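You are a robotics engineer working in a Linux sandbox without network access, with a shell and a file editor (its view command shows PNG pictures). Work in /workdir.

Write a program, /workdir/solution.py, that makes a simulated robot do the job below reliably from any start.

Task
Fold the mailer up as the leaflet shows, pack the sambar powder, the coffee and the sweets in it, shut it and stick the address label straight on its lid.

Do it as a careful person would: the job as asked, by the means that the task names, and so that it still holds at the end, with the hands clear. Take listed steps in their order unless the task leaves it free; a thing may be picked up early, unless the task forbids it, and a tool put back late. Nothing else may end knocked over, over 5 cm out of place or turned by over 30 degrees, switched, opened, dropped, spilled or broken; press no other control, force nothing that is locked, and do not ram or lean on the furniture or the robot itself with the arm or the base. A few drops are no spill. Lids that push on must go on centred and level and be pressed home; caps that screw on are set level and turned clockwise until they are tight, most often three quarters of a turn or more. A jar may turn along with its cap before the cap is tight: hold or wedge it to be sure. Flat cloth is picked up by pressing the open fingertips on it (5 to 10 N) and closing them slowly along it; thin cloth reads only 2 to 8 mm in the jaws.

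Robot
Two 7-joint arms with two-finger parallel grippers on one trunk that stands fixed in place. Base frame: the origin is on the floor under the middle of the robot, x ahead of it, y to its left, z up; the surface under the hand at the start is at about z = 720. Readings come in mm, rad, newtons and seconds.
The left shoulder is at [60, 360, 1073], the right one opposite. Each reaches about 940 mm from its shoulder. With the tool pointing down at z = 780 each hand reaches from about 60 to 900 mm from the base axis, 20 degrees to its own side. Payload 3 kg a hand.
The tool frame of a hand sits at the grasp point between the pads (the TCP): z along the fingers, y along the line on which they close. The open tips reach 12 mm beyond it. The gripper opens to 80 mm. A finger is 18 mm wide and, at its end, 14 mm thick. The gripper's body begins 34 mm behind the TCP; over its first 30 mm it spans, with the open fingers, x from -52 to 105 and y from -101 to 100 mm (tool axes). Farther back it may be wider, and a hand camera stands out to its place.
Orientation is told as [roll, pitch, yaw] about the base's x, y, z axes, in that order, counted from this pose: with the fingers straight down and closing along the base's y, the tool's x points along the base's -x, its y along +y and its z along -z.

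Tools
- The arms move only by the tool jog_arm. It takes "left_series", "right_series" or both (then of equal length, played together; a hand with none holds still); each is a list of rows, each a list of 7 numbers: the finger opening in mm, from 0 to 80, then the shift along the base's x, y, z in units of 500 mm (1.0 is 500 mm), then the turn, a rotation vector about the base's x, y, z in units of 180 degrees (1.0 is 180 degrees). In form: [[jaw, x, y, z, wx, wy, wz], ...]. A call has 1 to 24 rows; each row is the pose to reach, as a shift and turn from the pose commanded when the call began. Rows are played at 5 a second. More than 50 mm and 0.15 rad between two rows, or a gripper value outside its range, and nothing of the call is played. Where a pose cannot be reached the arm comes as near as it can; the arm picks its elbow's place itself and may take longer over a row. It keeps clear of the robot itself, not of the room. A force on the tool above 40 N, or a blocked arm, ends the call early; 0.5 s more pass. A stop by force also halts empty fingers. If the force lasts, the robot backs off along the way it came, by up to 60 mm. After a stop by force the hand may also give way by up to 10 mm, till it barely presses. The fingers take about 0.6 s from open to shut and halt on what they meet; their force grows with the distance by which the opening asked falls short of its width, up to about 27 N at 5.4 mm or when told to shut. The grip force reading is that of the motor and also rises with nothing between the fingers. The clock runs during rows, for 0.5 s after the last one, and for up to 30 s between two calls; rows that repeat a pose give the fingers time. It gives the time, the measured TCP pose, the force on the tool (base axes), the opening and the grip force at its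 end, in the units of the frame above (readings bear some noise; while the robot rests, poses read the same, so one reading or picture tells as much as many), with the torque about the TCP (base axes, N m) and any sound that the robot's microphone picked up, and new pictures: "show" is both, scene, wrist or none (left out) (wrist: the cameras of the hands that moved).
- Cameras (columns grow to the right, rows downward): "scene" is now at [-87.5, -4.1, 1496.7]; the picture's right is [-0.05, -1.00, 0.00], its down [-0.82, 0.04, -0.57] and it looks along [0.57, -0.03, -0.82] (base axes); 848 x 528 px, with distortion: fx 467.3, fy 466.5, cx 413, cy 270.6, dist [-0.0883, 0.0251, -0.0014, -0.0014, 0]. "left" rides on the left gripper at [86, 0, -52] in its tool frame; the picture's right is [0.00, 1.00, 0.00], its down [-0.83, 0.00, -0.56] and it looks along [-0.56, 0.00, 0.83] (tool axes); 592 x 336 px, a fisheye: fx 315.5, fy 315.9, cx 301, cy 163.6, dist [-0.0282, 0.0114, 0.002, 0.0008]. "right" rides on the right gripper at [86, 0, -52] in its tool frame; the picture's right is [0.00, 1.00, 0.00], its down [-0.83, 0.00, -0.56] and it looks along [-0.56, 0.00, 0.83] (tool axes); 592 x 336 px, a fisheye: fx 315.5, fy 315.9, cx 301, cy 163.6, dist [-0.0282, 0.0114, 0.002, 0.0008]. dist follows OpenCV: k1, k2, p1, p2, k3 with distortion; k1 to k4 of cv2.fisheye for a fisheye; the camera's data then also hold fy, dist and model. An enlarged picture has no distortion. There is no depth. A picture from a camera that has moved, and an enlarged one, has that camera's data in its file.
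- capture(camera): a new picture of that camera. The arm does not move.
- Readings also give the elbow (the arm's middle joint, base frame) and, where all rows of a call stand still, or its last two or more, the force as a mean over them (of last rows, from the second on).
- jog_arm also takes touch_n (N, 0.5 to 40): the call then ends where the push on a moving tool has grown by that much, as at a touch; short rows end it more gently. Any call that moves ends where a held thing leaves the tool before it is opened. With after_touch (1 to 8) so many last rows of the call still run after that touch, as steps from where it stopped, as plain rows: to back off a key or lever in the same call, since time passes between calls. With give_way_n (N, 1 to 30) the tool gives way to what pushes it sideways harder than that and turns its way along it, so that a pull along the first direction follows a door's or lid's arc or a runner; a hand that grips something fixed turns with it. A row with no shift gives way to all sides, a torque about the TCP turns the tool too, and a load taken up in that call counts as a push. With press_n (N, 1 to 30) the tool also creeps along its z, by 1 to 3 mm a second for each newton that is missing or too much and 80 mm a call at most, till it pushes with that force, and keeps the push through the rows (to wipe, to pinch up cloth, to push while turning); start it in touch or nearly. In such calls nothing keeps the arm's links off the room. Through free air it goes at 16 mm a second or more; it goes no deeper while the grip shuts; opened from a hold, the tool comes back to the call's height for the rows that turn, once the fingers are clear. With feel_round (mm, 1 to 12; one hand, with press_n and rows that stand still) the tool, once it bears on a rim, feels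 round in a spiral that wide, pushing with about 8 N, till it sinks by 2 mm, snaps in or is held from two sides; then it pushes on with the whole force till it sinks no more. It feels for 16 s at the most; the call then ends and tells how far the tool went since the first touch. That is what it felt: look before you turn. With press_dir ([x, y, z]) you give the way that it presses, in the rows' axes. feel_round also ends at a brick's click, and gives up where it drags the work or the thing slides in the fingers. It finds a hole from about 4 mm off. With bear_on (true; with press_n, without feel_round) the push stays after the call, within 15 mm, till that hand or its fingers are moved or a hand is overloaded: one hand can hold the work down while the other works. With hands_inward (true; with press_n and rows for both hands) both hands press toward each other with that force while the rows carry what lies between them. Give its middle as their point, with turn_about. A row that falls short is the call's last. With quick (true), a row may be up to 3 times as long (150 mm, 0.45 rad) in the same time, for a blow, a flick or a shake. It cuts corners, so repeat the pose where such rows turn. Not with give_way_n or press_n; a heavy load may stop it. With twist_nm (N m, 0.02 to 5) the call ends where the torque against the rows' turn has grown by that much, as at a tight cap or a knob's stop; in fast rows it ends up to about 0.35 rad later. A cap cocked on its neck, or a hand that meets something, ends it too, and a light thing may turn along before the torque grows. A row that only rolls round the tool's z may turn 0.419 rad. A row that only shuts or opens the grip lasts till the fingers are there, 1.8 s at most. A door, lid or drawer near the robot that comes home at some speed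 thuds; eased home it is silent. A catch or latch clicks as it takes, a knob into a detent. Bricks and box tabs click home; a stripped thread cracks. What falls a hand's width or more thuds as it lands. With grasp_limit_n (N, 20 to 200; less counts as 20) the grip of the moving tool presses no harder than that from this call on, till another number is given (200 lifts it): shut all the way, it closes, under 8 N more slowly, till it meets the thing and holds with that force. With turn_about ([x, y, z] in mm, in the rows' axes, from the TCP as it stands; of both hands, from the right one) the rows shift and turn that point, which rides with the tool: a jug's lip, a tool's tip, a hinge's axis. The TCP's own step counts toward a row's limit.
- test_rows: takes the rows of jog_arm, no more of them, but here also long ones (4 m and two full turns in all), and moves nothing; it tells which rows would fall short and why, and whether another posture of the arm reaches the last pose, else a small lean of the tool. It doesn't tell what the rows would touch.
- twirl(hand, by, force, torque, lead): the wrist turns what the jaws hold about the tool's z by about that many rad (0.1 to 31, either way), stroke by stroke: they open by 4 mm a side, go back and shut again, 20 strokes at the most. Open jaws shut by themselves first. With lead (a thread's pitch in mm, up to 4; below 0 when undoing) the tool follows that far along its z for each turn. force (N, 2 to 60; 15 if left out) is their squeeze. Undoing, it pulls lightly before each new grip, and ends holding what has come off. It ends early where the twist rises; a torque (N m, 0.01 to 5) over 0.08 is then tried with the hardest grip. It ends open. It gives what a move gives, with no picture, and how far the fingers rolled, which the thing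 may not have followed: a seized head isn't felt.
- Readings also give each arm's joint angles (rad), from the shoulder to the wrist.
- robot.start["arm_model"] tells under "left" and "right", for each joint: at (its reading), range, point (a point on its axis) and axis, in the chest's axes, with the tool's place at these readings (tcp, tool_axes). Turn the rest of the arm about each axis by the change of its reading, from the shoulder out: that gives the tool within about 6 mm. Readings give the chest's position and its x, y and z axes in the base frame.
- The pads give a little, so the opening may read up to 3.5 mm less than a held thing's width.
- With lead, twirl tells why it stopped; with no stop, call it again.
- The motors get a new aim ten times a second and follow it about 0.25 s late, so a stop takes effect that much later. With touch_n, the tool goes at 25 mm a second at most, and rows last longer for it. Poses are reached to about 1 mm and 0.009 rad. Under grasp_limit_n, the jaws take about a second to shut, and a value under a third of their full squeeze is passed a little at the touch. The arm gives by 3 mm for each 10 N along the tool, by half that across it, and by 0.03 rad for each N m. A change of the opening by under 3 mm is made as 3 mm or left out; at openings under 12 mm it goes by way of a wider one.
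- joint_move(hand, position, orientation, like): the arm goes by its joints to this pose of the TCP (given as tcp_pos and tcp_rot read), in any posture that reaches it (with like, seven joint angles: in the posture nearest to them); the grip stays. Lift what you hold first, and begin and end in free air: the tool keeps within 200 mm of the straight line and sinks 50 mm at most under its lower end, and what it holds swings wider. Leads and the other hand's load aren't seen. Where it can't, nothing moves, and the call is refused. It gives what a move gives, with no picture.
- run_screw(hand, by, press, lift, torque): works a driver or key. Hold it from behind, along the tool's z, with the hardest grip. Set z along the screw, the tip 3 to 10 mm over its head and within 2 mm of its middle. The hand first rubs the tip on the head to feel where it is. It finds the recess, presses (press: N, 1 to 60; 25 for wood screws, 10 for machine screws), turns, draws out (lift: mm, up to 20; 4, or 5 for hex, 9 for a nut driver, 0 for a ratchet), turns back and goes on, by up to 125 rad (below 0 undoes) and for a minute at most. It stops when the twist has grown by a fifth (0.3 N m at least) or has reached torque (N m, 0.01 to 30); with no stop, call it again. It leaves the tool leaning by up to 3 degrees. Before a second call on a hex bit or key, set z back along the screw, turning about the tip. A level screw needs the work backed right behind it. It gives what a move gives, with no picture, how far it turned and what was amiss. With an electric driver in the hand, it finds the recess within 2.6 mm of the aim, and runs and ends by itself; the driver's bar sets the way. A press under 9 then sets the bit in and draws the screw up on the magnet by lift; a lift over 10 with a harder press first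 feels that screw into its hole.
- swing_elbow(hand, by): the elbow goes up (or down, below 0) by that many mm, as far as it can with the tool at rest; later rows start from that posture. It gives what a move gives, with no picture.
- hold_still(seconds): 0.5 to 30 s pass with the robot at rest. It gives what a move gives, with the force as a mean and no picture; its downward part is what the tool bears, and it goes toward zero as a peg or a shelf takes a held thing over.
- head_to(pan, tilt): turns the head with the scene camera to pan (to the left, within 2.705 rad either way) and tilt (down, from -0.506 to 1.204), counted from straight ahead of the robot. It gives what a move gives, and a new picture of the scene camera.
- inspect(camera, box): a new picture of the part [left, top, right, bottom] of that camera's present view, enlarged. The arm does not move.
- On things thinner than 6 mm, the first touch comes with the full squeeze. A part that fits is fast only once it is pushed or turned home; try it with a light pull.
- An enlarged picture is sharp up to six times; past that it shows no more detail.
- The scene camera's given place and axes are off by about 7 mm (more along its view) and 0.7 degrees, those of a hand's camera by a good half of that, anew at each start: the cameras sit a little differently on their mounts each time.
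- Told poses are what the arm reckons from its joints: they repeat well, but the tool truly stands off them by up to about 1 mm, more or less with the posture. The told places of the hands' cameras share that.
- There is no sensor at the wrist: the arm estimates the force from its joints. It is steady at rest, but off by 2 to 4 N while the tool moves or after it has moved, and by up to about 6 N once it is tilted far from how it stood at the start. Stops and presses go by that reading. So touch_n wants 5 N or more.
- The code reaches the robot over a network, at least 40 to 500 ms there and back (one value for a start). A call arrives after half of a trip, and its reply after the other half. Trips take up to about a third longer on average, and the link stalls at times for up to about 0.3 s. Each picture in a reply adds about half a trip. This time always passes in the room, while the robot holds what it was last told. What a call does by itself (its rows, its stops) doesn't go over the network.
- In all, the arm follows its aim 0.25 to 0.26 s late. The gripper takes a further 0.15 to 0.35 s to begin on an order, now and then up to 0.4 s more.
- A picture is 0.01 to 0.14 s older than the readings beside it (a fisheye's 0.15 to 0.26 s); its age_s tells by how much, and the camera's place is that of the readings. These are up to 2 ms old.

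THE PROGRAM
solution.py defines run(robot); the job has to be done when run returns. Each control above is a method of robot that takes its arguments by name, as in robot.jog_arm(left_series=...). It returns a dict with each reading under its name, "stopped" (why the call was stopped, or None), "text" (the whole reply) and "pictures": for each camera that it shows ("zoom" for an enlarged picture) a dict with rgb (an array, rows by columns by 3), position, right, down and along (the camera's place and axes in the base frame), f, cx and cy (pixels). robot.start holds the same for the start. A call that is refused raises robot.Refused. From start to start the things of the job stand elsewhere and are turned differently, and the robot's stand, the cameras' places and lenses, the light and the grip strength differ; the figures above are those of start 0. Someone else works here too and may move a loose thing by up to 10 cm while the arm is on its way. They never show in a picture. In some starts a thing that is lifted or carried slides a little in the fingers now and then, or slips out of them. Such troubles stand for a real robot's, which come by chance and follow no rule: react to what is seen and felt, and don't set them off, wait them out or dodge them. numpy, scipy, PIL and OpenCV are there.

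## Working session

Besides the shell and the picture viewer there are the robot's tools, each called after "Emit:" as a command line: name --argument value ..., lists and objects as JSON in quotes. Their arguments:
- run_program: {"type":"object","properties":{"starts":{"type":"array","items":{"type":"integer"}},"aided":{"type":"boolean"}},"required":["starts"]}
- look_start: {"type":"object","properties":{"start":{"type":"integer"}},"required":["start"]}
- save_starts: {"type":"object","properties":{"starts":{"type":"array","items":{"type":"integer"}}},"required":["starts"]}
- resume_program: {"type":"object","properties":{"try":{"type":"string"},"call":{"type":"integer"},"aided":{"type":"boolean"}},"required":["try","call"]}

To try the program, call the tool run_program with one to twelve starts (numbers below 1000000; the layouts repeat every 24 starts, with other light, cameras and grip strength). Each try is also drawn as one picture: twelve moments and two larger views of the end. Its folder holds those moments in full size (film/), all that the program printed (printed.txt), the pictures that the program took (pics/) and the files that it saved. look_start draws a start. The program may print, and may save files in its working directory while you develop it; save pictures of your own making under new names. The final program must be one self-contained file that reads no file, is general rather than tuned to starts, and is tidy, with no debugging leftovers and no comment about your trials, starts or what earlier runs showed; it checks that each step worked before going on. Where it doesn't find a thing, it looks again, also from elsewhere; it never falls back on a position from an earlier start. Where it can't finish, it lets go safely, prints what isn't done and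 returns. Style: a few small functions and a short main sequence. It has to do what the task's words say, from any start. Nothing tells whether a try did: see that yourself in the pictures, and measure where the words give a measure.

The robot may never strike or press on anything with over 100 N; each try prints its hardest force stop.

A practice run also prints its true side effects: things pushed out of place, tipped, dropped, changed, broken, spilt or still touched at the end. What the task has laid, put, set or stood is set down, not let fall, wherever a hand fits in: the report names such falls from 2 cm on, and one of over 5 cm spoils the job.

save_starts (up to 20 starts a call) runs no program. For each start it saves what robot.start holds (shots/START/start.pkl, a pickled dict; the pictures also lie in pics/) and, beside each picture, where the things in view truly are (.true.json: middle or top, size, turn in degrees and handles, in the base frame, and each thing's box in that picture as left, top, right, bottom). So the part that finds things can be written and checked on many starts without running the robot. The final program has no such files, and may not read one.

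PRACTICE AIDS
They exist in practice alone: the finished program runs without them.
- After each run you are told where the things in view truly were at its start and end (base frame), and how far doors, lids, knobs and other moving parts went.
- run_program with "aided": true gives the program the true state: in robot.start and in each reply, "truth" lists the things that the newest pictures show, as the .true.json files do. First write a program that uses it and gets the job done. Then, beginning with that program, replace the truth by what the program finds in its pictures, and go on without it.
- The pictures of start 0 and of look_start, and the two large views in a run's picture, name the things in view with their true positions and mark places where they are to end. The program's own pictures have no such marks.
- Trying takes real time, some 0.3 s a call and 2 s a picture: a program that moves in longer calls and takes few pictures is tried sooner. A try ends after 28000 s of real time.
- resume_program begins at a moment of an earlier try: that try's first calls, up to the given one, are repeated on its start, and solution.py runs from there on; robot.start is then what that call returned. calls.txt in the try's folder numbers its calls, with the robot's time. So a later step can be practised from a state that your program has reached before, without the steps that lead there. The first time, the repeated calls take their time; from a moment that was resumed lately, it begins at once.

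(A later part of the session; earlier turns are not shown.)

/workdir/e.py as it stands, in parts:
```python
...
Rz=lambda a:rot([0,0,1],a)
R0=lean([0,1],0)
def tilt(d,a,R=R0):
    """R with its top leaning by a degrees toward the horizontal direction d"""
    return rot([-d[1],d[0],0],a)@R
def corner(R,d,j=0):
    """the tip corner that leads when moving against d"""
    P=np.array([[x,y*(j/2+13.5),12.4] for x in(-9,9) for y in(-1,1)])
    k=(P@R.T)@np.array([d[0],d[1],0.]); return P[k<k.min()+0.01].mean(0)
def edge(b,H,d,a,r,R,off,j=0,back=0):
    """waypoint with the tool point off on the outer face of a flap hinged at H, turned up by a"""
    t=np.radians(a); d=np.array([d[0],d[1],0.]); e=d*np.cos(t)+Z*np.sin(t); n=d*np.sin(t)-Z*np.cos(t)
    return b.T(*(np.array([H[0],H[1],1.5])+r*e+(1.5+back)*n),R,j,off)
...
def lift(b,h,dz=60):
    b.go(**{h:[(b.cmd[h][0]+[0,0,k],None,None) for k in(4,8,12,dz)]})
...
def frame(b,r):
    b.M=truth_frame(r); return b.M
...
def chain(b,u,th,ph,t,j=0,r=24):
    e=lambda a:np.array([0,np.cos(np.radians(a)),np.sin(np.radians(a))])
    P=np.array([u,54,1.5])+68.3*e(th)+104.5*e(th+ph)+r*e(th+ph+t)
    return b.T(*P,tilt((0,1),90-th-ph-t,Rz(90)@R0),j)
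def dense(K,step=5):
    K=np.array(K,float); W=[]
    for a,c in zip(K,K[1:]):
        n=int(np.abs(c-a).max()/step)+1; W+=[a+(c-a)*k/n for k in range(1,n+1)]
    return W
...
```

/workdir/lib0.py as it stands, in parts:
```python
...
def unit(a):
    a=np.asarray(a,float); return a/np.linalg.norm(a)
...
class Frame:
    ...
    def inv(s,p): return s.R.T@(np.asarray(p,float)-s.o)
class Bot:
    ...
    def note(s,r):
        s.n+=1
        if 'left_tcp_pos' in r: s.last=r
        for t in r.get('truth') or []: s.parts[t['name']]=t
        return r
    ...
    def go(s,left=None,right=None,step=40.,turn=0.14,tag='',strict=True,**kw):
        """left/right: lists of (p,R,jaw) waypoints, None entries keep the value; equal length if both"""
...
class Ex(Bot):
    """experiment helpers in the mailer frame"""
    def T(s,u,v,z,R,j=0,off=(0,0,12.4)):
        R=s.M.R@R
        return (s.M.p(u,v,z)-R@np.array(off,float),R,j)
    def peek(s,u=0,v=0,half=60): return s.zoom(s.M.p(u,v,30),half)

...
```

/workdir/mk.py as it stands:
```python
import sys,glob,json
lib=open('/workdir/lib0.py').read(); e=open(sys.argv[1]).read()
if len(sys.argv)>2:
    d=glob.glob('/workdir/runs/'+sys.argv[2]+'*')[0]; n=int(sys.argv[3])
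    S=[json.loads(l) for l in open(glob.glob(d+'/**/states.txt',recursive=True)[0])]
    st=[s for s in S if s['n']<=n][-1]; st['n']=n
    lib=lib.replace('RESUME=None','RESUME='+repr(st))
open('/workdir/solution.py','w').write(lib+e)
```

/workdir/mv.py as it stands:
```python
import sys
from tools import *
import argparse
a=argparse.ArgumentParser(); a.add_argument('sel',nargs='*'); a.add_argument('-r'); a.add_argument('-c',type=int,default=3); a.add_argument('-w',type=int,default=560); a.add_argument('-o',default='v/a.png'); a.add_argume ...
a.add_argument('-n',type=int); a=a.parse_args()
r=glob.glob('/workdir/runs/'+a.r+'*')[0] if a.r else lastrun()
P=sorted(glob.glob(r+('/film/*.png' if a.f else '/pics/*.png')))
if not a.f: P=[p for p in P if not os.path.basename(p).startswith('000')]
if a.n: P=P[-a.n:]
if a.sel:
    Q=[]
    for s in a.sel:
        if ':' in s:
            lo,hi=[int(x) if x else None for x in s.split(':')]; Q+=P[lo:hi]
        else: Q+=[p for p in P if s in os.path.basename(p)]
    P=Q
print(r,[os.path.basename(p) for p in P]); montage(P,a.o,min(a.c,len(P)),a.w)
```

```bash
cd /workdir; ./lg | cut -c1-260; python3 mv.py -n 9 -w 400 -c 3 2>&1 | tail -1
```

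```text
[54] preload: t=128.8 |l p(-188 0 17) e(0.2 0.3 8.9) F(1.3 -6.7 24.8) g69.9 |r p(-42 303 13) e(1.3 3.2 0.8) F(0.8 7.4 -0.5) g0.0
[56] lifted: t=134.5 |l p(-188 0 17) e(0.1 0.3 8.9) F(1.0 -6.5 24.5) g69.9 |r p(-42 251 134) e(1.2 2.4 2.2) F(1.9 4.2 2.4) g0.0
   [59] truth: FW=82, LFE=-1, LIW=1, LOW=-1, lid=13, tuck=1, mailer [427.0, -19.0, 723.0] yaw -110.0 tilt 0
   [60] truth: FW=82, LFE=-1, LIW=1, LOW=-1, lid=13, tuck=1, mailer [427.0, -19.0, 723.0] yaw -110.0 tilt 0
[62] hooked: t=144.3 |l p(-187 2 17) e(0.1 0.4 8.9) F(1.1 -5.8 23.8) g69.9 |r p(-20 242 41) e(0.1 -0.4 0.5) F(0.7 1.4 -1.0) g70.4
   [63] truth: BW=-1, FW=82, LFE=-1, LOW=-1, lid=13, tuck=1, mailer [427.0, -19.0, 722.0] yaw -110.0 tilt 0
[64] raised: t=147.4 |l p(-188 2 17) e(0.1 0.5 8.9) F(1.0 -5.7 23.3) g69.9 |r p(-20 170 174) e(0.4 0.2 0.1) F(-0.5 1.4 -1.9) g70.4
   [65] truth: BW=19, FW=82, LFE=-1, LIW=2, LOW=-4, LWT=1, lid=40, tuck=3, mailer [427.0, -19.0, 726.0] yaw -110.0 tilt 0
[66] pinched: t=149.8 |l p(-188 2 17) e(0.1 0.5 8.9) F(0.9 -6.0 24.4) g69.9 |r p(-20 202 152) e(0.5 0.3 -0.4) F(1.2 -0.1 -1.0) g2.7
   [67] truth: BW=20, FW=82, LFE=-1, LIW=1, LOW=-2, LWT=1, lid=37, tuck=-2, mailer [428.0, -19.0, 724.0] yaw -110.0 tilt 0
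[68] (60, 12, -12): t=152.3 |l p(-188 2 17) e(0.1 0.5 8.9) F(1.1 -6.0 24.6) g69.9 |r p(-20 142 197) e(-0.0 0.3 0.3) F(0.8 2.2 -0.9) g2.7
   [69] truth: BW=50, FW=82, LFE=-1, LIW=1, LOW=-1, lid=28, tuck=-17, mailer [428.0, -19.0, 723.0] yaw -110.0 tilt 0
[70] (90, 10, -28): t=154.8 |l p(-188 2 17) e(0.1 0.5 8.9) F(1.1 -5.3 22.7) g69.9 |r p(-20 49 214) e(0.2 0.0 0.7) F(-0.7 1.2 0.7) g2.7
   [71] truth: BW=82, FW=82, LFE=-1, LOW=-1, lid=24, tuck=-32, mailer [428.0, -19.0, 722.0] yaw -110.0 tilt 0
[72] (115, 10, -40): t=157.1 |l p(-188 2 17) e(0.1 0.5 8.9) F(1.0 -5.3 23.4) g69.9 |r p(-21 -31 192) e(-0.5 0.1 0.8) F(-0.5 1.7 -0.3) g2.7
   [73] truth: BW=108, FW=82, LFE=-1, LIW=1, LOW=-1, lid=22, tuck=-43, mailer [428.0, -19.0, 722.0] yaw -110.0 tilt 0
[74] (138, 10, -50): t=159.3 |l p(-188 2 17) e(0.1 0.6 8.9) F(1.1 -5.3 23.8) g69.9 |r p(-21 -92 145) e(-0.6 -0.8 0.7) F(-2.1 1.9 1.3) g2.7
   [75] truth: BW=133, FW=82, LFE=-1, LIW=1, LOW=-2, LWT=1, lid=19, tuck=-53, mailer [428.0, -19.0, 723.0] yaw -110.0 tilt 1
[77] 82: t=187.9 |l p(-188 2 17) e(-0.2 0.6 8.5) F(1.0 -5.1 23.9) g69.9 |r p(-20 87 214) e(0.1 -0.3 1.0) F(-0.3 -0.4 2.8) g2.7
   [80] truth: BW=72, FW=82, LFE=-1, lid=20, mailer [428.0, -19.0, 722.0] yaw -110.0 tilt 0
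/workdir/runs/033_start5 ['081_zoom.png', '084_zoom.png', '087_zoom.png', '089_zoom.png', '091_zoom.png', '093_zoom.png', '096_zoom.png', '098_zoom.png', '104_zoom.png']
```

View /workdir/v/a.png

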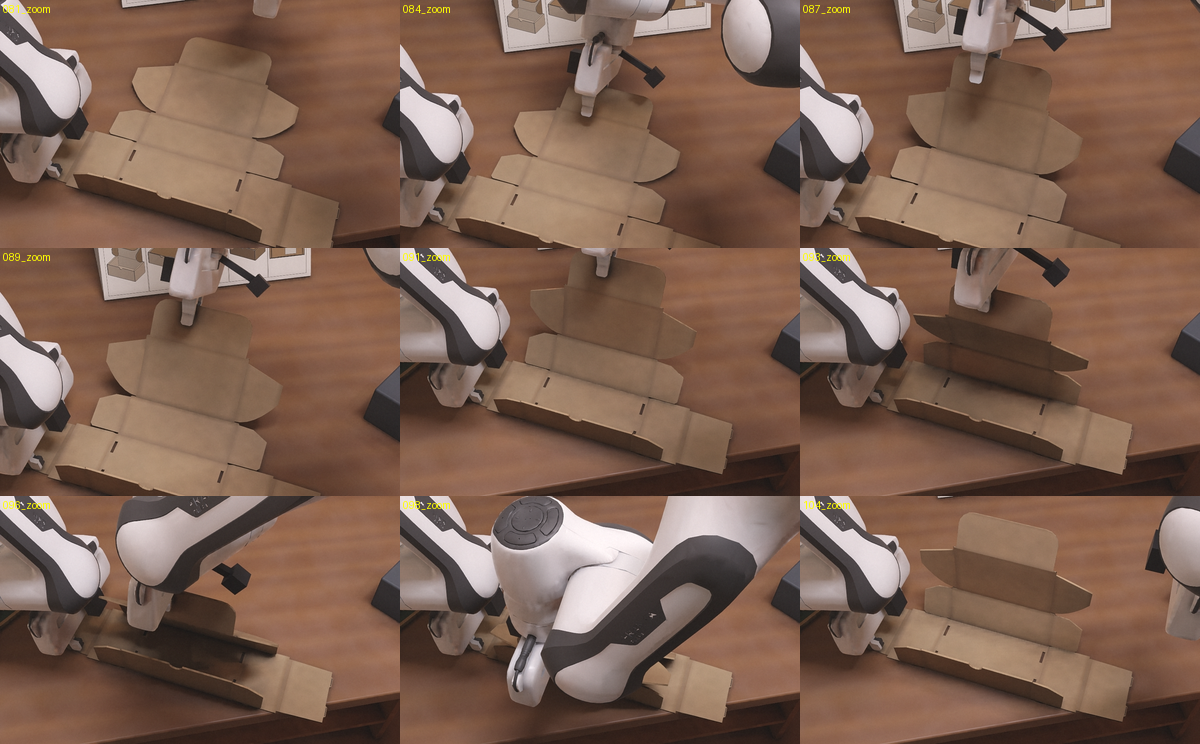

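```bash
cd /workdir; cat > e17.py <<'EOF'
def main(robot):
    b=Ex(robot); T=b.T; b.watch=['BW','lid','tuck']; u=-20
    b.go(right=[chain(b,u,139,8,-52,r=r) for r in(32,34,36)],tag='pull')
    b.peek(0,60,100)
    b.go(right=[chain(b,u,141,4,-a,r=36) for a in (55,60,65)],tag='couple')
    b.peek(0,60,100)
    b.note(b.r.hold_still(seconds=25))
    b.go(right=[chain(b,u,*k,r=36) for k in dense([(141,4,-65),(84,0,-45)],6)],tag='84')
    b.peek(0,60,100)
    b.go(right=[(None,None,j) for j in(15,30,50,50)]+[chain(b,u,84,0,-45,50,r=110)])
    b.go(right=T(250,0,250,Rz(90)@R0))
    frame(b,b.peek(0,100,130))
EOF
cat x0.py x1.py e17.py > e.py; python3 mk.py e.py 033 75
```

```text
(no output)
```

Emit:
resume_program --try "033_start5" --call 75 --aided true

```text
start 5: the program ran to its end; ended at 198 s after 11 calls; force stops 0; side effects: parcel left inner is still touched; picture: runs/034_start5/film.png
truly, at the start (base frame, mm): mailer middle [489.0, -22.0, 721.0], turned -83.0 degrees; sambar powder middle [494.0, 397.0, 738.0], turned -135.0 degrees; mailer inside top [493.0, -22.0, 723.0], turned -83.0 degrees; coffee middle [558.0, 342.0, 738.0], turned -131.0 degrees; sweets middle [623.0, 287.0, 738.0], turned -127.0 degrees; address label middle [505.0, -467.0, 795.0], turned -46.0 degrees; mailer left inner wall middle [464.0, 179.0, 721.0], turned to 0.0 degrees (shut 90.0, open 0.0); mailer left wall top middle [468.0, 142.0, 721.0], turned to 0.0 degrees (shut 90.0, open 0.0); parcel goods board middle [558.0, 342.0, 724.0], turned -131.0 degrees; mailer left outer wall middle [473.0, 105.0, 721.0], turned to -0.0 degrees (shut 90.0, open 0.0); mailer left front ear middle [389.0, 80.0, 721.0], turned to -0.0 degrees (shut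 90.0, open 0.0); mailer left back ear middle [561.0, 102.0, 721.0], turned to 0.0 degrees (shut 90.0, open 0.0); mailer right lid wing middle [677.0, -107.0, 721.0], turned to 0.0 degrees (shut 90.0, open 0.0); mailer right back ear middle [590.0, -124.0, 721.0], turned to 0.0 degrees (shut 90.0, open 0.0); mailer right inner wall middle [515.0, -224.0, 721.0], turned to 0.0 degrees (shut 90.0, open 0.0); mailer right wall top middle [510.0, -187.0, 721.0], turned to 0.0 degrees (shut 90.0, open 0.0)
truly, at the end (base frame, mm): mailer middle [428.0, -19.0, 722.0], turned -110.0 degrees; sambar powder middle [494.0, 397.0, 738.0], turned -135.0 degrees; mailer inside top [432.0, -21.0, 723.0], turned -110.0 degrees; coffee middle [558.0, 342.0, 738.0], turned -131.0 degrees; address label middle [505.0, -467.0, 795.0], turned -46.0 degrees; mailer left inner wall middle [498.0, 171.0, 721.0], turned to 0.3 degrees (shut 90.0, open 0.0); mailer left wall top middle [485.0, 136.0, 721.0], turned to -0.2 degrees (shut 90.0, open 0.0); mailer left outer wall middle [472.0, 101.0, 722.0], turned to -0.1 degrees (shut 90.0, open 0.0); mailer left front ear middle [412.0, 108.0, 754.0], turned to -1.1 degrees (shut 90.0, open 0.0); mailer left back ear middle [526.0, 66.0, 754.0], turned to 0.3 degrees (shut 90.0, open 0.0); mailer left lid wing middle [534.0, 56.0, 840.0], turned to 0.0 degrees (shut 90.0, open 0.0); mailer front wall middle [373.0, 1.0, 755.0], turned to 82.4 degrees (shut 90.0, open 0.0); mailer back wall middle [487.0, -41.0, 755.0], turned to 74.5 degrees (shut 90.0, open 0.0); parcel goods board middle [558.0, 342.0, 724.0], turned -131.0 degrees; mailer right lid wing middle [459.0, -146.0, 840.0], turned to 0.2 degrees (shut 90.0, open 0.0); mailer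 lid middle [497.0, -45.0, 840.0], turned to 14.2 degrees (shut 90.0, open 0.0)
truly, parts that move: mailer left inner wall turns from 90 (shut) to 0 (open) degrees: 0 at the start, 0 to 2.4 on the way, 0.3 at the end; mailer left wall top turns from 90 (shut) to 0 (open) degrees: 0 at the start, -0.3 to 1.7 on the way, -0.2 at the end; mailer left outer wall turns from 90 (shut) to 0 (open) degrees: -0 at the start, -4.7 to 0.3 on the way, -0.1 at the end; mailer left front ear turns from 90 (shut) to 0 (open) degrees: -0 at the start, -1.2 to -0 on the way, -1.1 at the end; mailer left back ear turns from 90 (shut) to 0 (open) degrees: 0 at the start, 0 to 0.6 on the way, 0.3 at the end; mailer right lid wing turns from 90 (shut) to 0 (open) degrees: 0 at the start, 0 to 0.3 on the way, 0.2 at the end; mailer right back ear turns from 90 (shut) to 0 (open) degrees: 0 at the start, 0 to 0 on the way, 0 at the end; mailer right inner wall turns from 90 (shut) to 0 (open) degrees: 0 at the start, 0 to 0 on the way, -0 at the end
```

```bash
cd /workdir; ./lg | cut -c1-260; python3 mv.py -n 4 -w 400 -c 4 2>&1 | tail -1
```

```text
[76] pull: t=160.9 |l p(-188 2 17) e(0.1 0.6 8.9) F(0.9 -6.0 24.6) g69.9 |r p(-21 -89 152) e(-0.7 0.6 0.1) F(-0.4 4.7 -1.4) g2.7
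   [77] truth: BW=134, FW=82, LFE=-1, LIW=2, LOW=-5, LWT=2, lid=16, tuck=-53, mailer [428.0, -19.0, 726.0] yaw -110.0 tilt 1
   [78] truth: BW=134, FW=82, LFE=-1, LIW=2, LOW=-5, LWT=2, lid=16, tuck=-53, mailer [428.0, -19.0, 726.0] yaw -110.0 tilt 1
[79] couple: t=162.7 |l p(-188 2 17) e(0.1 0.6 8.9) F(0.9 -7.0 26.4) g69.9 |r p(-21 -76 152) e(-0.8 0.4 0.1) F(0.5 4.3 -1.1) g2.7
   [80] truth: BW=134, FW=82, LFE=-1, LIW=2, LOW=-3, LWT=1, lid=14, tuck=-66, mailer [428.0, -19.0, 724.0] yaw -110.0 tilt 0
[82] 84: t=192.2 |l p(-188 2 17) e(0.1 0.8 8.9) F(0.9 -5.1 24.5) g69.9 |r p(-21 109 204) e(-0.8 -0.2 -0.1) F(3.4 1.2 -2.2) g2.7
   [83] truth: BW=75, FW=82, LFE=-1, LIW=1, LOW=-2, LWT=1, lid=14, tuck=-50, mailer [428.0, -19.0, 724.0] yaw -110.0 tilt 0
   [86] truth: BW=74, FW=82, LFE=-1, lid=14, mailer [428.0, -19.0, 722.0] yaw -110.0 tilt 0
/workdir/runs/034_start5 ['102_zoom.png', '104_zoom.png', '108_zoom.png', '111_zoom.png']
```

```bash
cd /workdir; cat > x2.py <<'EOF'
HAND={1:'right',-1:'left'}
def ear(b,sg,end,w,hold=8):
    """sg: side (+1 right), end: +1 back, -1 front; w: the wall's angle"""
    h=HAND[sg]; t=np.radians(w); e=np.array([0,end*np.cos(t),np.sin(t)]); m=np.array([0,-end*np.sin(t),np.cos(t)])
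    R=tilt((sg,0),12,tilt((0,-1),20 if end>0 else 5))
    C=np.array([[x,y*13.5,12.4] for x in(-9,9) for y in(-1,1)]); c=C[np.argmin((C@R.T)@(m+[sg,0,0]))]
    def at(u,off,up=0):
        P=np.array([sg*u,end*54,1.5])+off*m; P=P+e*(34-P[2])/e[2]+[0,0,up]
        return b.T(*P,R,0,c)
    start=-3 if end>0 else -9
    b.go(**{h:[at(165,start-4*0,70),at(155,start)]},step=25)
    W=[at(u,start) for u in(150,146,143,141,139.5,138.5)]
    for psi,dl in((6,0),(12,0),(20,0),(30,0),(40,2),(50,5),(60,9),(70,12),(80,14),(90,16)):
        a=np.radians(psi); W.append(at(90+49*np.cos(a)+1.5*np.sin(a)-(1 if psi<50 else 0),49*np.sin(a)+start-dl))
    b.go(**{h:W},tag='ear 90'); b.peek(sg*60,0,70)
    b.go(**{h:[at(u,o) for u,o in((85,23),(78,22),(71,22),(65,21),(60,21),(56,20))]},tag='ear over'); b.peek(sg*60,0,70)
    b.note(b.r.hold_still(seconds=hold))
    b.go(**{h:[at(65,27),at(80,34),at(95,36),at(108,36),at(112,36,50)]},step=15)
def e2(a): return np.array([np.cos(np.radians(a)),np.sin(np.radians(a))])
def rolled(b,sg,al,be,l,r,j,yaw=0,v=-6):
    """inner finger's tip on the inner wall, r from its hinge"""
    B=np.array([93,1.5])+69*e2(al)+7*e2(al+be/2); D=al+be
    R=tilt((sg,0),l,Rz(-sg*yaw)@R0); n=e2(D-90); n3=np.array([sg*n[0],0,n[1]])
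    s=np.sign(R[0,1])*-sg
    C=np.array([[x,s*(j/2+y),12.4] for x in(-9,9) for y in(0,13.5)]+([[x,-s*13.5,12.4] for x in(-9,9)] if j<1 else []))
    k=(C@R.T)@n3; c=C[k<k.min()+0.01].mean(0)
    up=R@unit([0,0.31*np.sign(c[1])*(abs(c[1])>j/2+1),-1])
    P=B+68*e2(D)+1.5*n; P=np.array([sg*P[0],0,P[1]]); e=e2(D)
    P=P-(68-r)*(up if up@n3<0 and D<100 else np.array([sg*e[0],0,e[1]]))
    p,Rw,_=b.T(*P,R,j,c)
    return p+b.M.R[:,1]*(v-b.M.inv(p)[1]),Rw,j
def gap(al,be,l,r):
    """opening at which the outer finger lies on the outer wall while the inner one is at r"""
    D=al+be; P=np.array([93,1.5])+69*e2(al)+7*e2(al+be/2)+r*e2(D)+1.5*e2(D-90); n=e2(al-90)
    return (1.5-(P-[93,1.5])@n)/(e2(-l)@n)
def grab_front(b,h,u,w=82):
    sg=1 if h=='right' else -1
    R=tilt((sg,0),15,Rz(90*sg)@R0); v=-54-45*np.cos(np.radians(w))*0.5
    b.go(**{h:b.T(u+sg*15,v,120,R,50)}); b.go(**{h:b.T(u,v,38,R,50)},step=15)
    b.go(**{h:[b.T(u,v+2,38,R,j) for j in(30,15,0,0,0)]})
    b.go(**{h:b.T(u,v+2,35,R,0)},step=1.5,tag='grabbed')
def side(b,sg):
    h=HAND[sg]; d=np.array([sg,0.]); H=np.array([sg*165.,-6]); R=Rz(-sg*65)@R0; E=corner(R,d); L=72
    b.go(**{h:edge(b,H,d,0,L+10,R,E,back=-70)}); b.go(**{h:edge(b,H,d,0,L+10,R,E,back=-3)},step=15)
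    b.go(**{h:[edge(b,H,d,0,L+10,R,E,back=0.3),edge(b,H-d,d,0,L-3.5,R,E,back=0.3)]},step=1.5,tag='preload')
    b.go(**{h:[edge(b,H-d*(1+min(1,a/35)),d,a,L-3.5,R,E) for a in np.arange(3,73,3.)]},tag='lifted'); b.peek(sg*120,0,80)
    b.go(**{h:[edge(b,H,d,72,L+k,R,E) for k in(-4,0,4,10)]+[b.T(sg*258,-6,65,R,0),b.T(sg*258,-6,14,R,0)]},step=15); b.peek(sg*120,0,80)
    K=[(0,24,10,53,0,65),(0,28,10,53,0,65),(3,50,10,53,0,65),(20,60,15,50,0,50),(42,70,25,46,0,0)]
    b.go(**{h:[rolled(b,sg,*k) for k in dense(K,5)]},step=6,tag='ramped'); b.peek(sg*120,0,80)
    b.go(**{h:[rolled(b,sg,*k) for k in dense([K[-1],(50,85,32,45,70,0),(52,105,40,43,75,0)],6)]},tag='opened'); b.peek(sg*120,0,80)
    K=[(52,105,40,43),(70,102,35,43),(89,105,20,43)]
    G=lambda k:rolled(b,sg,*k,gap(*k))
    b.go(**{h:[rolled(b,sg,*K[0],j) for j in np.linspace(75,gap(*K[0]),5)]+[G(k) for k in dense(K,4)]},tag='upright'); b.peek(sg*90,0,70)
    b.go(**{h:[G(k) for k in dense([K[-1],(90,135,8,43),(90,160,2,42)],5)]},tag='160'); b.peek(sg*90,0,70)
    b.go(**{h:[b.T(sg*89.5,-6,31,R0,j) for j in(20,15,12,8,4,0,0,0)]},tag='shut'); b.peek(sg*90,0,70)
    b.go(**{h:[(None,None,j) for j in(15,30,40,40)]+[b.T(sg*89.5,-6,110,R0,40)]},step=20,tag='off')
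EOF
cat > e18.py <<'EOF'
def main(robot):
    b=Ex(robot); T=b.T; b.watch=['BW','lid','tuck']
    b.go(right=T(200,-60,140,R0))
    ear(b,1,-1,82); ear(b,1,1,75)
    b.go(right=T(260,-20,150,R0))
    lift(b,'left',130)
    frame(b,b.peek(0,0,100))
    grab_front(b,'left',-55)
    side(b,1)
    b.go(right=T(260,-20,150,R0)); b.peek(40,0,60)
EOF
cat x0.py x1.py x2.py e18.py > e.py; python3 mk.py e.py 034 86
```

```text
(no output)
```

Emit:
resume_program --try "034_start5" --call 86 --aided true

```text
start 5: the program ran to its end; ended at 297 s after 44 calls; force stops 0; side effects: parcel front is still touched; picture: runs/035_start5/film.png
truly, at the start (base frame, mm): mailer middle [489.0, -22.0, 721.0], turned -83.0 degrees; sambar powder middle [494.0, 397.0, 738.0], turned -135.0 degrees; mailer inside top [493.0, -22.0, 723.0], turned -83.0 degrees; coffee middle [558.0, 342.0, 738.0], turned -131.0 degrees; sweets middle [623.0, 287.0, 738.0], turned -127.0 degrees; address label middle [505.0, -467.0, 795.0], turned -46.0 degrees; mailer left inner wall middle [464.0, 179.0, 721.0], turned to 0.0 degrees (shut 90.0, open 0.0); mailer left wall top middle [468.0, 142.0, 721.0], turned to 0.0 degrees (shut 90.0, open 0.0); parcel goods board middle [558.0, 342.0, 724.0], turned -131.0 degrees; mailer left outer wall middle [473.0, 105.0, 721.0], turned to -0.0 degrees (shut 90.0, open 0.0); mailer left front ear middle [389.0, 80.0, 721.0], turned to -0.0 degrees (shut 90.0, open 0.0); mailer left back ear middle [561.0, 102.0, 721.0], turned to 0.0 degrees (shut 90.0, open 0.0); mailer right lid wing middle [677.0, -107.0, 721.0], turned to 0.0 degrees (shut 90.0, open 0.0); mailer right back ear middle [590.0, -124.0, 721.0], turned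 to 0.0 degrees (shut 90.0, open 0.0); mailer right inner wall middle [515.0, -224.0, 721.0], turned to 0.0 degrees (shut 90.0, open 0.0); mailer right wall top middle [510.0, -187.0, 721.0], turned to 0.0 degrees (shut 90.0, open 0.0)
truly, at the end (base frame, mm): mailer middle [429.0, -17.0, 721.0], turned -109.0 degrees; sambar powder middle [494.0, 397.0, 738.0], turned -135.0 degrees; mailer inside top [433.0, -19.0, 723.0], turned -109.0 degrees; coffee middle [558.0, 342.0, 738.0], turned -131.0 degrees; sweets middle [623.0, 287.0, 738.0], turned -127.0 degrees; address label middle [505.0, -467.0, 795.0], turned -46.0 degrees; mailer front wall middle [378.0, 0.0, 756.0], turned to 90.3 degrees (shut 90.0, open 0.0); mailer left front ear middle [415.0, 108.0, 755.0], turned to -1.1 degrees (shut 90.0, open 0.0); mailer right front ear middle [371.0, -95.0, 754.0], turned to 84.8 degrees (shut 90.0, open 0.0); mailer right back ear middle [439.0, -120.0, 761.0], turned to 81.8 degrees (shut 90.0, open 0.0); mailer right inner wall middle [378.0, -167.0, 772.0], turned to 64.2 degrees (shut 90.0, open 0.0); mailer right lid wing middle [471.0, -145.0, 838.0], turned to 0.2 degrees (shut 90.0, open 0.0); mailer right outer wall middle [388.0, -138.0, 728.0], turned to 10.6 degrees (shut 90.0, open 0.0); mailer left outer wall middle [471.0, 104.0, 722.0], turned to 0.2 degrees (shut 90.0, open 0.0); mailer right wall top middle [376.0, -172.0, 736.0], turned to 29.4 degrees (shut 90.0, open 0.0); mailer lid middle [506.0, -44.0, 839.0], turned to 15.8 degrees (shut 90.0, open 0.0)
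truly, parts that move: mailer left inner wall turns from 90 (shut) to 0 (open) degrees: 0 at the start, 0 to 2.4 on the way, 0.2 at the end; mailer left wall top turns from 90 (shut) to 0 (open) degrees: 0 at the start, -0.3 to 1.7 on the way, -0.2 at the end; mailer left outer wall turns from 90 (shut) to 0 (open) degrees: -0 at the start, -4.7 to 0.2 on the way, 0.2 at the end; mailer left front ear turns from 90 (shut) to 0 (open) degrees: -0 at the start, -1.2 to -0 on the way, -1.1 at the end; mailer left back ear turns from 90 (shut) to 0 (open) degrees: 0 at the start, 0 to 0.6 on the way, 0.3 at the end; mailer right lid wing turns from 90 (shut) to 0 (open) degrees: 0 at the start, 0 to 0.2 on the way, 0.2 at the end; mailer right back ear turns from 90 (shut) to 0 (open) degrees: 0 at the start, -0.7 to 138.8 on the way, 81.8 at the end; mailer right inner wall turns from 90 (shut) to 0 (open) degrees: 0 at the start, 0 to 108.8 on the way, 64.2 at the end
aborted
```

```bash
cd /workdir; ./lg | cut -c1-260; python3 mv.py -n 15 -w 400 -c 4 2>&1 | tail -1
```

```text
[89] ear 90: t=207.8 |l p(-188 2 17) e(-0.6 1.1 8.9) F(-0.1 -3.0 23.0) g70.0 |r p(108 -26 44) e(0.2 0.1 0.5) F(1.5 1.0 1.2) g0.0
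   [90] truth: FW=74, LFE=-1, RBE=-1, RFE=91, mailer [426.0, -18.0, 721.0] yaw -111.0 tilt 0
   [91] truth: FW=74, LFE=-1, RBE=-1, RFE=91, mailer [426.0, -18.0, 721.0] yaw -111.0 tilt 0
[92] ear over: t=210.2 |l p(-189 2 17) e(-0.9 1.0 8.7) F(-0.5 -3.3 23.1) g70.0 |r p(72 -30 44) e(0.2 0.0 0.3) F(2.0 0.9 -0.8) g0.0
   [93] truth: BW=74, FW=74, LFE=-1, RBE=-1, RFE=143, mailer [426.0, -18.0, 721.0] yaw -111.0 tilt 0
[97] ear 90: t=228.1 |l p(-190 4 17) e(-2.0 2.6 8.8) F(-1.2 0.7 22.7) g70.0 |r p(106 19 40) e(-0.7 0.1 0.3) F(3.4 1.7 1.6) g0.0
   [98] truth: LFE=-1, RBE=89, RFE=85, mailer [434.0, -19.0, 722.0] yaw -109.0 tilt 0
[99] ear over: t=230.2 |l p(-190 4 17) e(-2.0 2.6 8.8) F(-1.5 1.1 22.5) g70.0 |r p(71 29 40) e(-0.3 0.1 0.3) F(2.2 -0.6 1.7) g0.0
   [100] truth: BW=71, LFE=-1, RBE=139, RFE=85, mailer [434.0, -19.0, 721.0] yaw -109.0 tilt 0
   [105] truth: LFE=-1, lid=16, mailer [431.0, -20.0, 721.0] yaw -109.0 tilt 0
[109] grabbed: t=252.8 |l p(-58 -55 50) e(0.6 -0.1 3.5) F(0.4 -2.4 11.5) g2.7 |r p(259 -28 162) e(-0.6 0.5 -0.2) F(1.3 -0.9 0.1) g0.0
[112] preload: t=259.9 |l p(-58 -55 50) e(0.3 -0.0 3.4) F(-0.2 -0.4 6.3) g2.7 |r p(248 -14 12) e(1.4 0.5 0.4) F(4.5 2.4 5.1) g0.0
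[114] lifted: t=266.1 |l p(-59 -55 50) e(-0.6 -0.2 3.2) F(-2.4 -0.1 4.6) g2.7 |r p(199 -15 79) e(-0.2 -0.1 0.2) F(2.8 1.0 0.7) g0.0
   [115] truth: BW=70, FW=90, LFE=-1, RBE=82, RFE=85, RIW=53, RWT=21, mailer [429.0, -17.0, 722.0] yaw -109.0 tilt 0
   [117] truth: BW=70, FW=90, LFE=-1, RFE=85, RIW=24, RWT=6, mailer [429.0, -18.0, 722.0] yaw -109.0 tilt 0
[119] ramped: t=277.4 |l p(-58 -55 50) e(-0.2 -0.2 3.0) F(0.4 -2.1 7.0) g2.7 |r p(147 -6 103) e(-0.6 0.3 -0.5) F(1.9 0.3 -2.6) g0.0
   [120] truth: BW=70, FW=91, LFE=-1, RBE=82, RFE=85, RIW=68, ROW=27, RWT=22, mailer [429.0, -18.0, 722.0] yaw -109.0 tilt 0
[121] opened: t=282.0 |l p(-59 -55 50) e(-0.6 0.2 2.8) F(-0.5 -1.6 8.3) g2.7 |r p(132 -5 66) e(0.3 0.8 -0.1) F(2.4 0.8 1.5) g75.7
   [122] truth: BW=70, FW=90, LFE=-1, RBE=82, RFE=85, RIW=100, ROW=11, RWT=22, mailer [430.0, -17.0, 721.0] yaw -109.0 tilt 0
[123] upright: t=286.0 |l p(-59 -55 50) e(-0.4 0.1 2.6) F(1.1 -2.3 10.5) g2.7 |r p(75 -6 69) e(-0.6 -0.3 0.4) F(3.0 0.9 0.3) g52.5
   [124] truth: BW=70, FW=90, LFE=-1, RBE=86, RFE=85, RIW=94, ROW=15, RWT=54, lid=16, mailer [430.0, -17.0, 721.0] yaw -109.0 tilt 0
[125] 160: t=289.6 |l p(-58 -56 50) e(0.4 -0.4 2.7) F(2.1 0.5 2.1) g2.7 |r p(82 -6 44) e(-0.4 0.2 -0.2) F(2.1 0.7 1.6) g24.5
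   [126] truth: BW=70, FW=90, LFE=-1, RBE=82, RFE=85, RIW=107, ROW=5, RWT=54, mailer [429.0, -18.0, 721.0] yaw -109.0 tilt 0
[127] shut: t=293.7 |l p(-58 -56 50) e(0.3 -0.4 2.6) F(1.7 1.1 3.6) g2.7 |r p(89 -5 44) e(-0.5 0.7 0.3) F(-0.1 -0.3 1.0) g2.7
   [128] truth: BW=70, FW=90, LFE=-1, RBE=85, RFE=89, RIW=109, ROW=9, RWT=52, mailer [429.0, -17.0, 722.0] yaw -109.0 tilt 0
[129] off: t=296.4 |l p(-58 -56 50) e(0.2 -0.4 2.5) F(2.8 0.3 5.3) g2.7 |r p(90 -7 93) e(0.0 0.0 0.0) F(1.1 -0.7 -1.3) g39.4 || right SHORT: row 7 (row 7: joint 5, 6 at its end (1 is at the shoulder); short by 10.0 mm and 0.0 rad)
   [130] truth: FW=90, LFE=-1, RBE=82, RFE=85, RIW=64, ROW=11, RWT=29, lid=16, mailer [429.0, -17.0, 722.0] yaw -109.0 tilt 0
/workdir/runs/035_start5 ['113_zoom.png', '118_scene.png', '119_zoom.png', '121_zoom.png', '127_zoom.png', '129_zoom.png', '135_zoom.png', '147_zoom.png', '149_zoom.png', '152_zoom.png', '155_zoom.png', '157_zoom.png', '159_zoom.png', '161_zoom.png', '163_scene.png']
```

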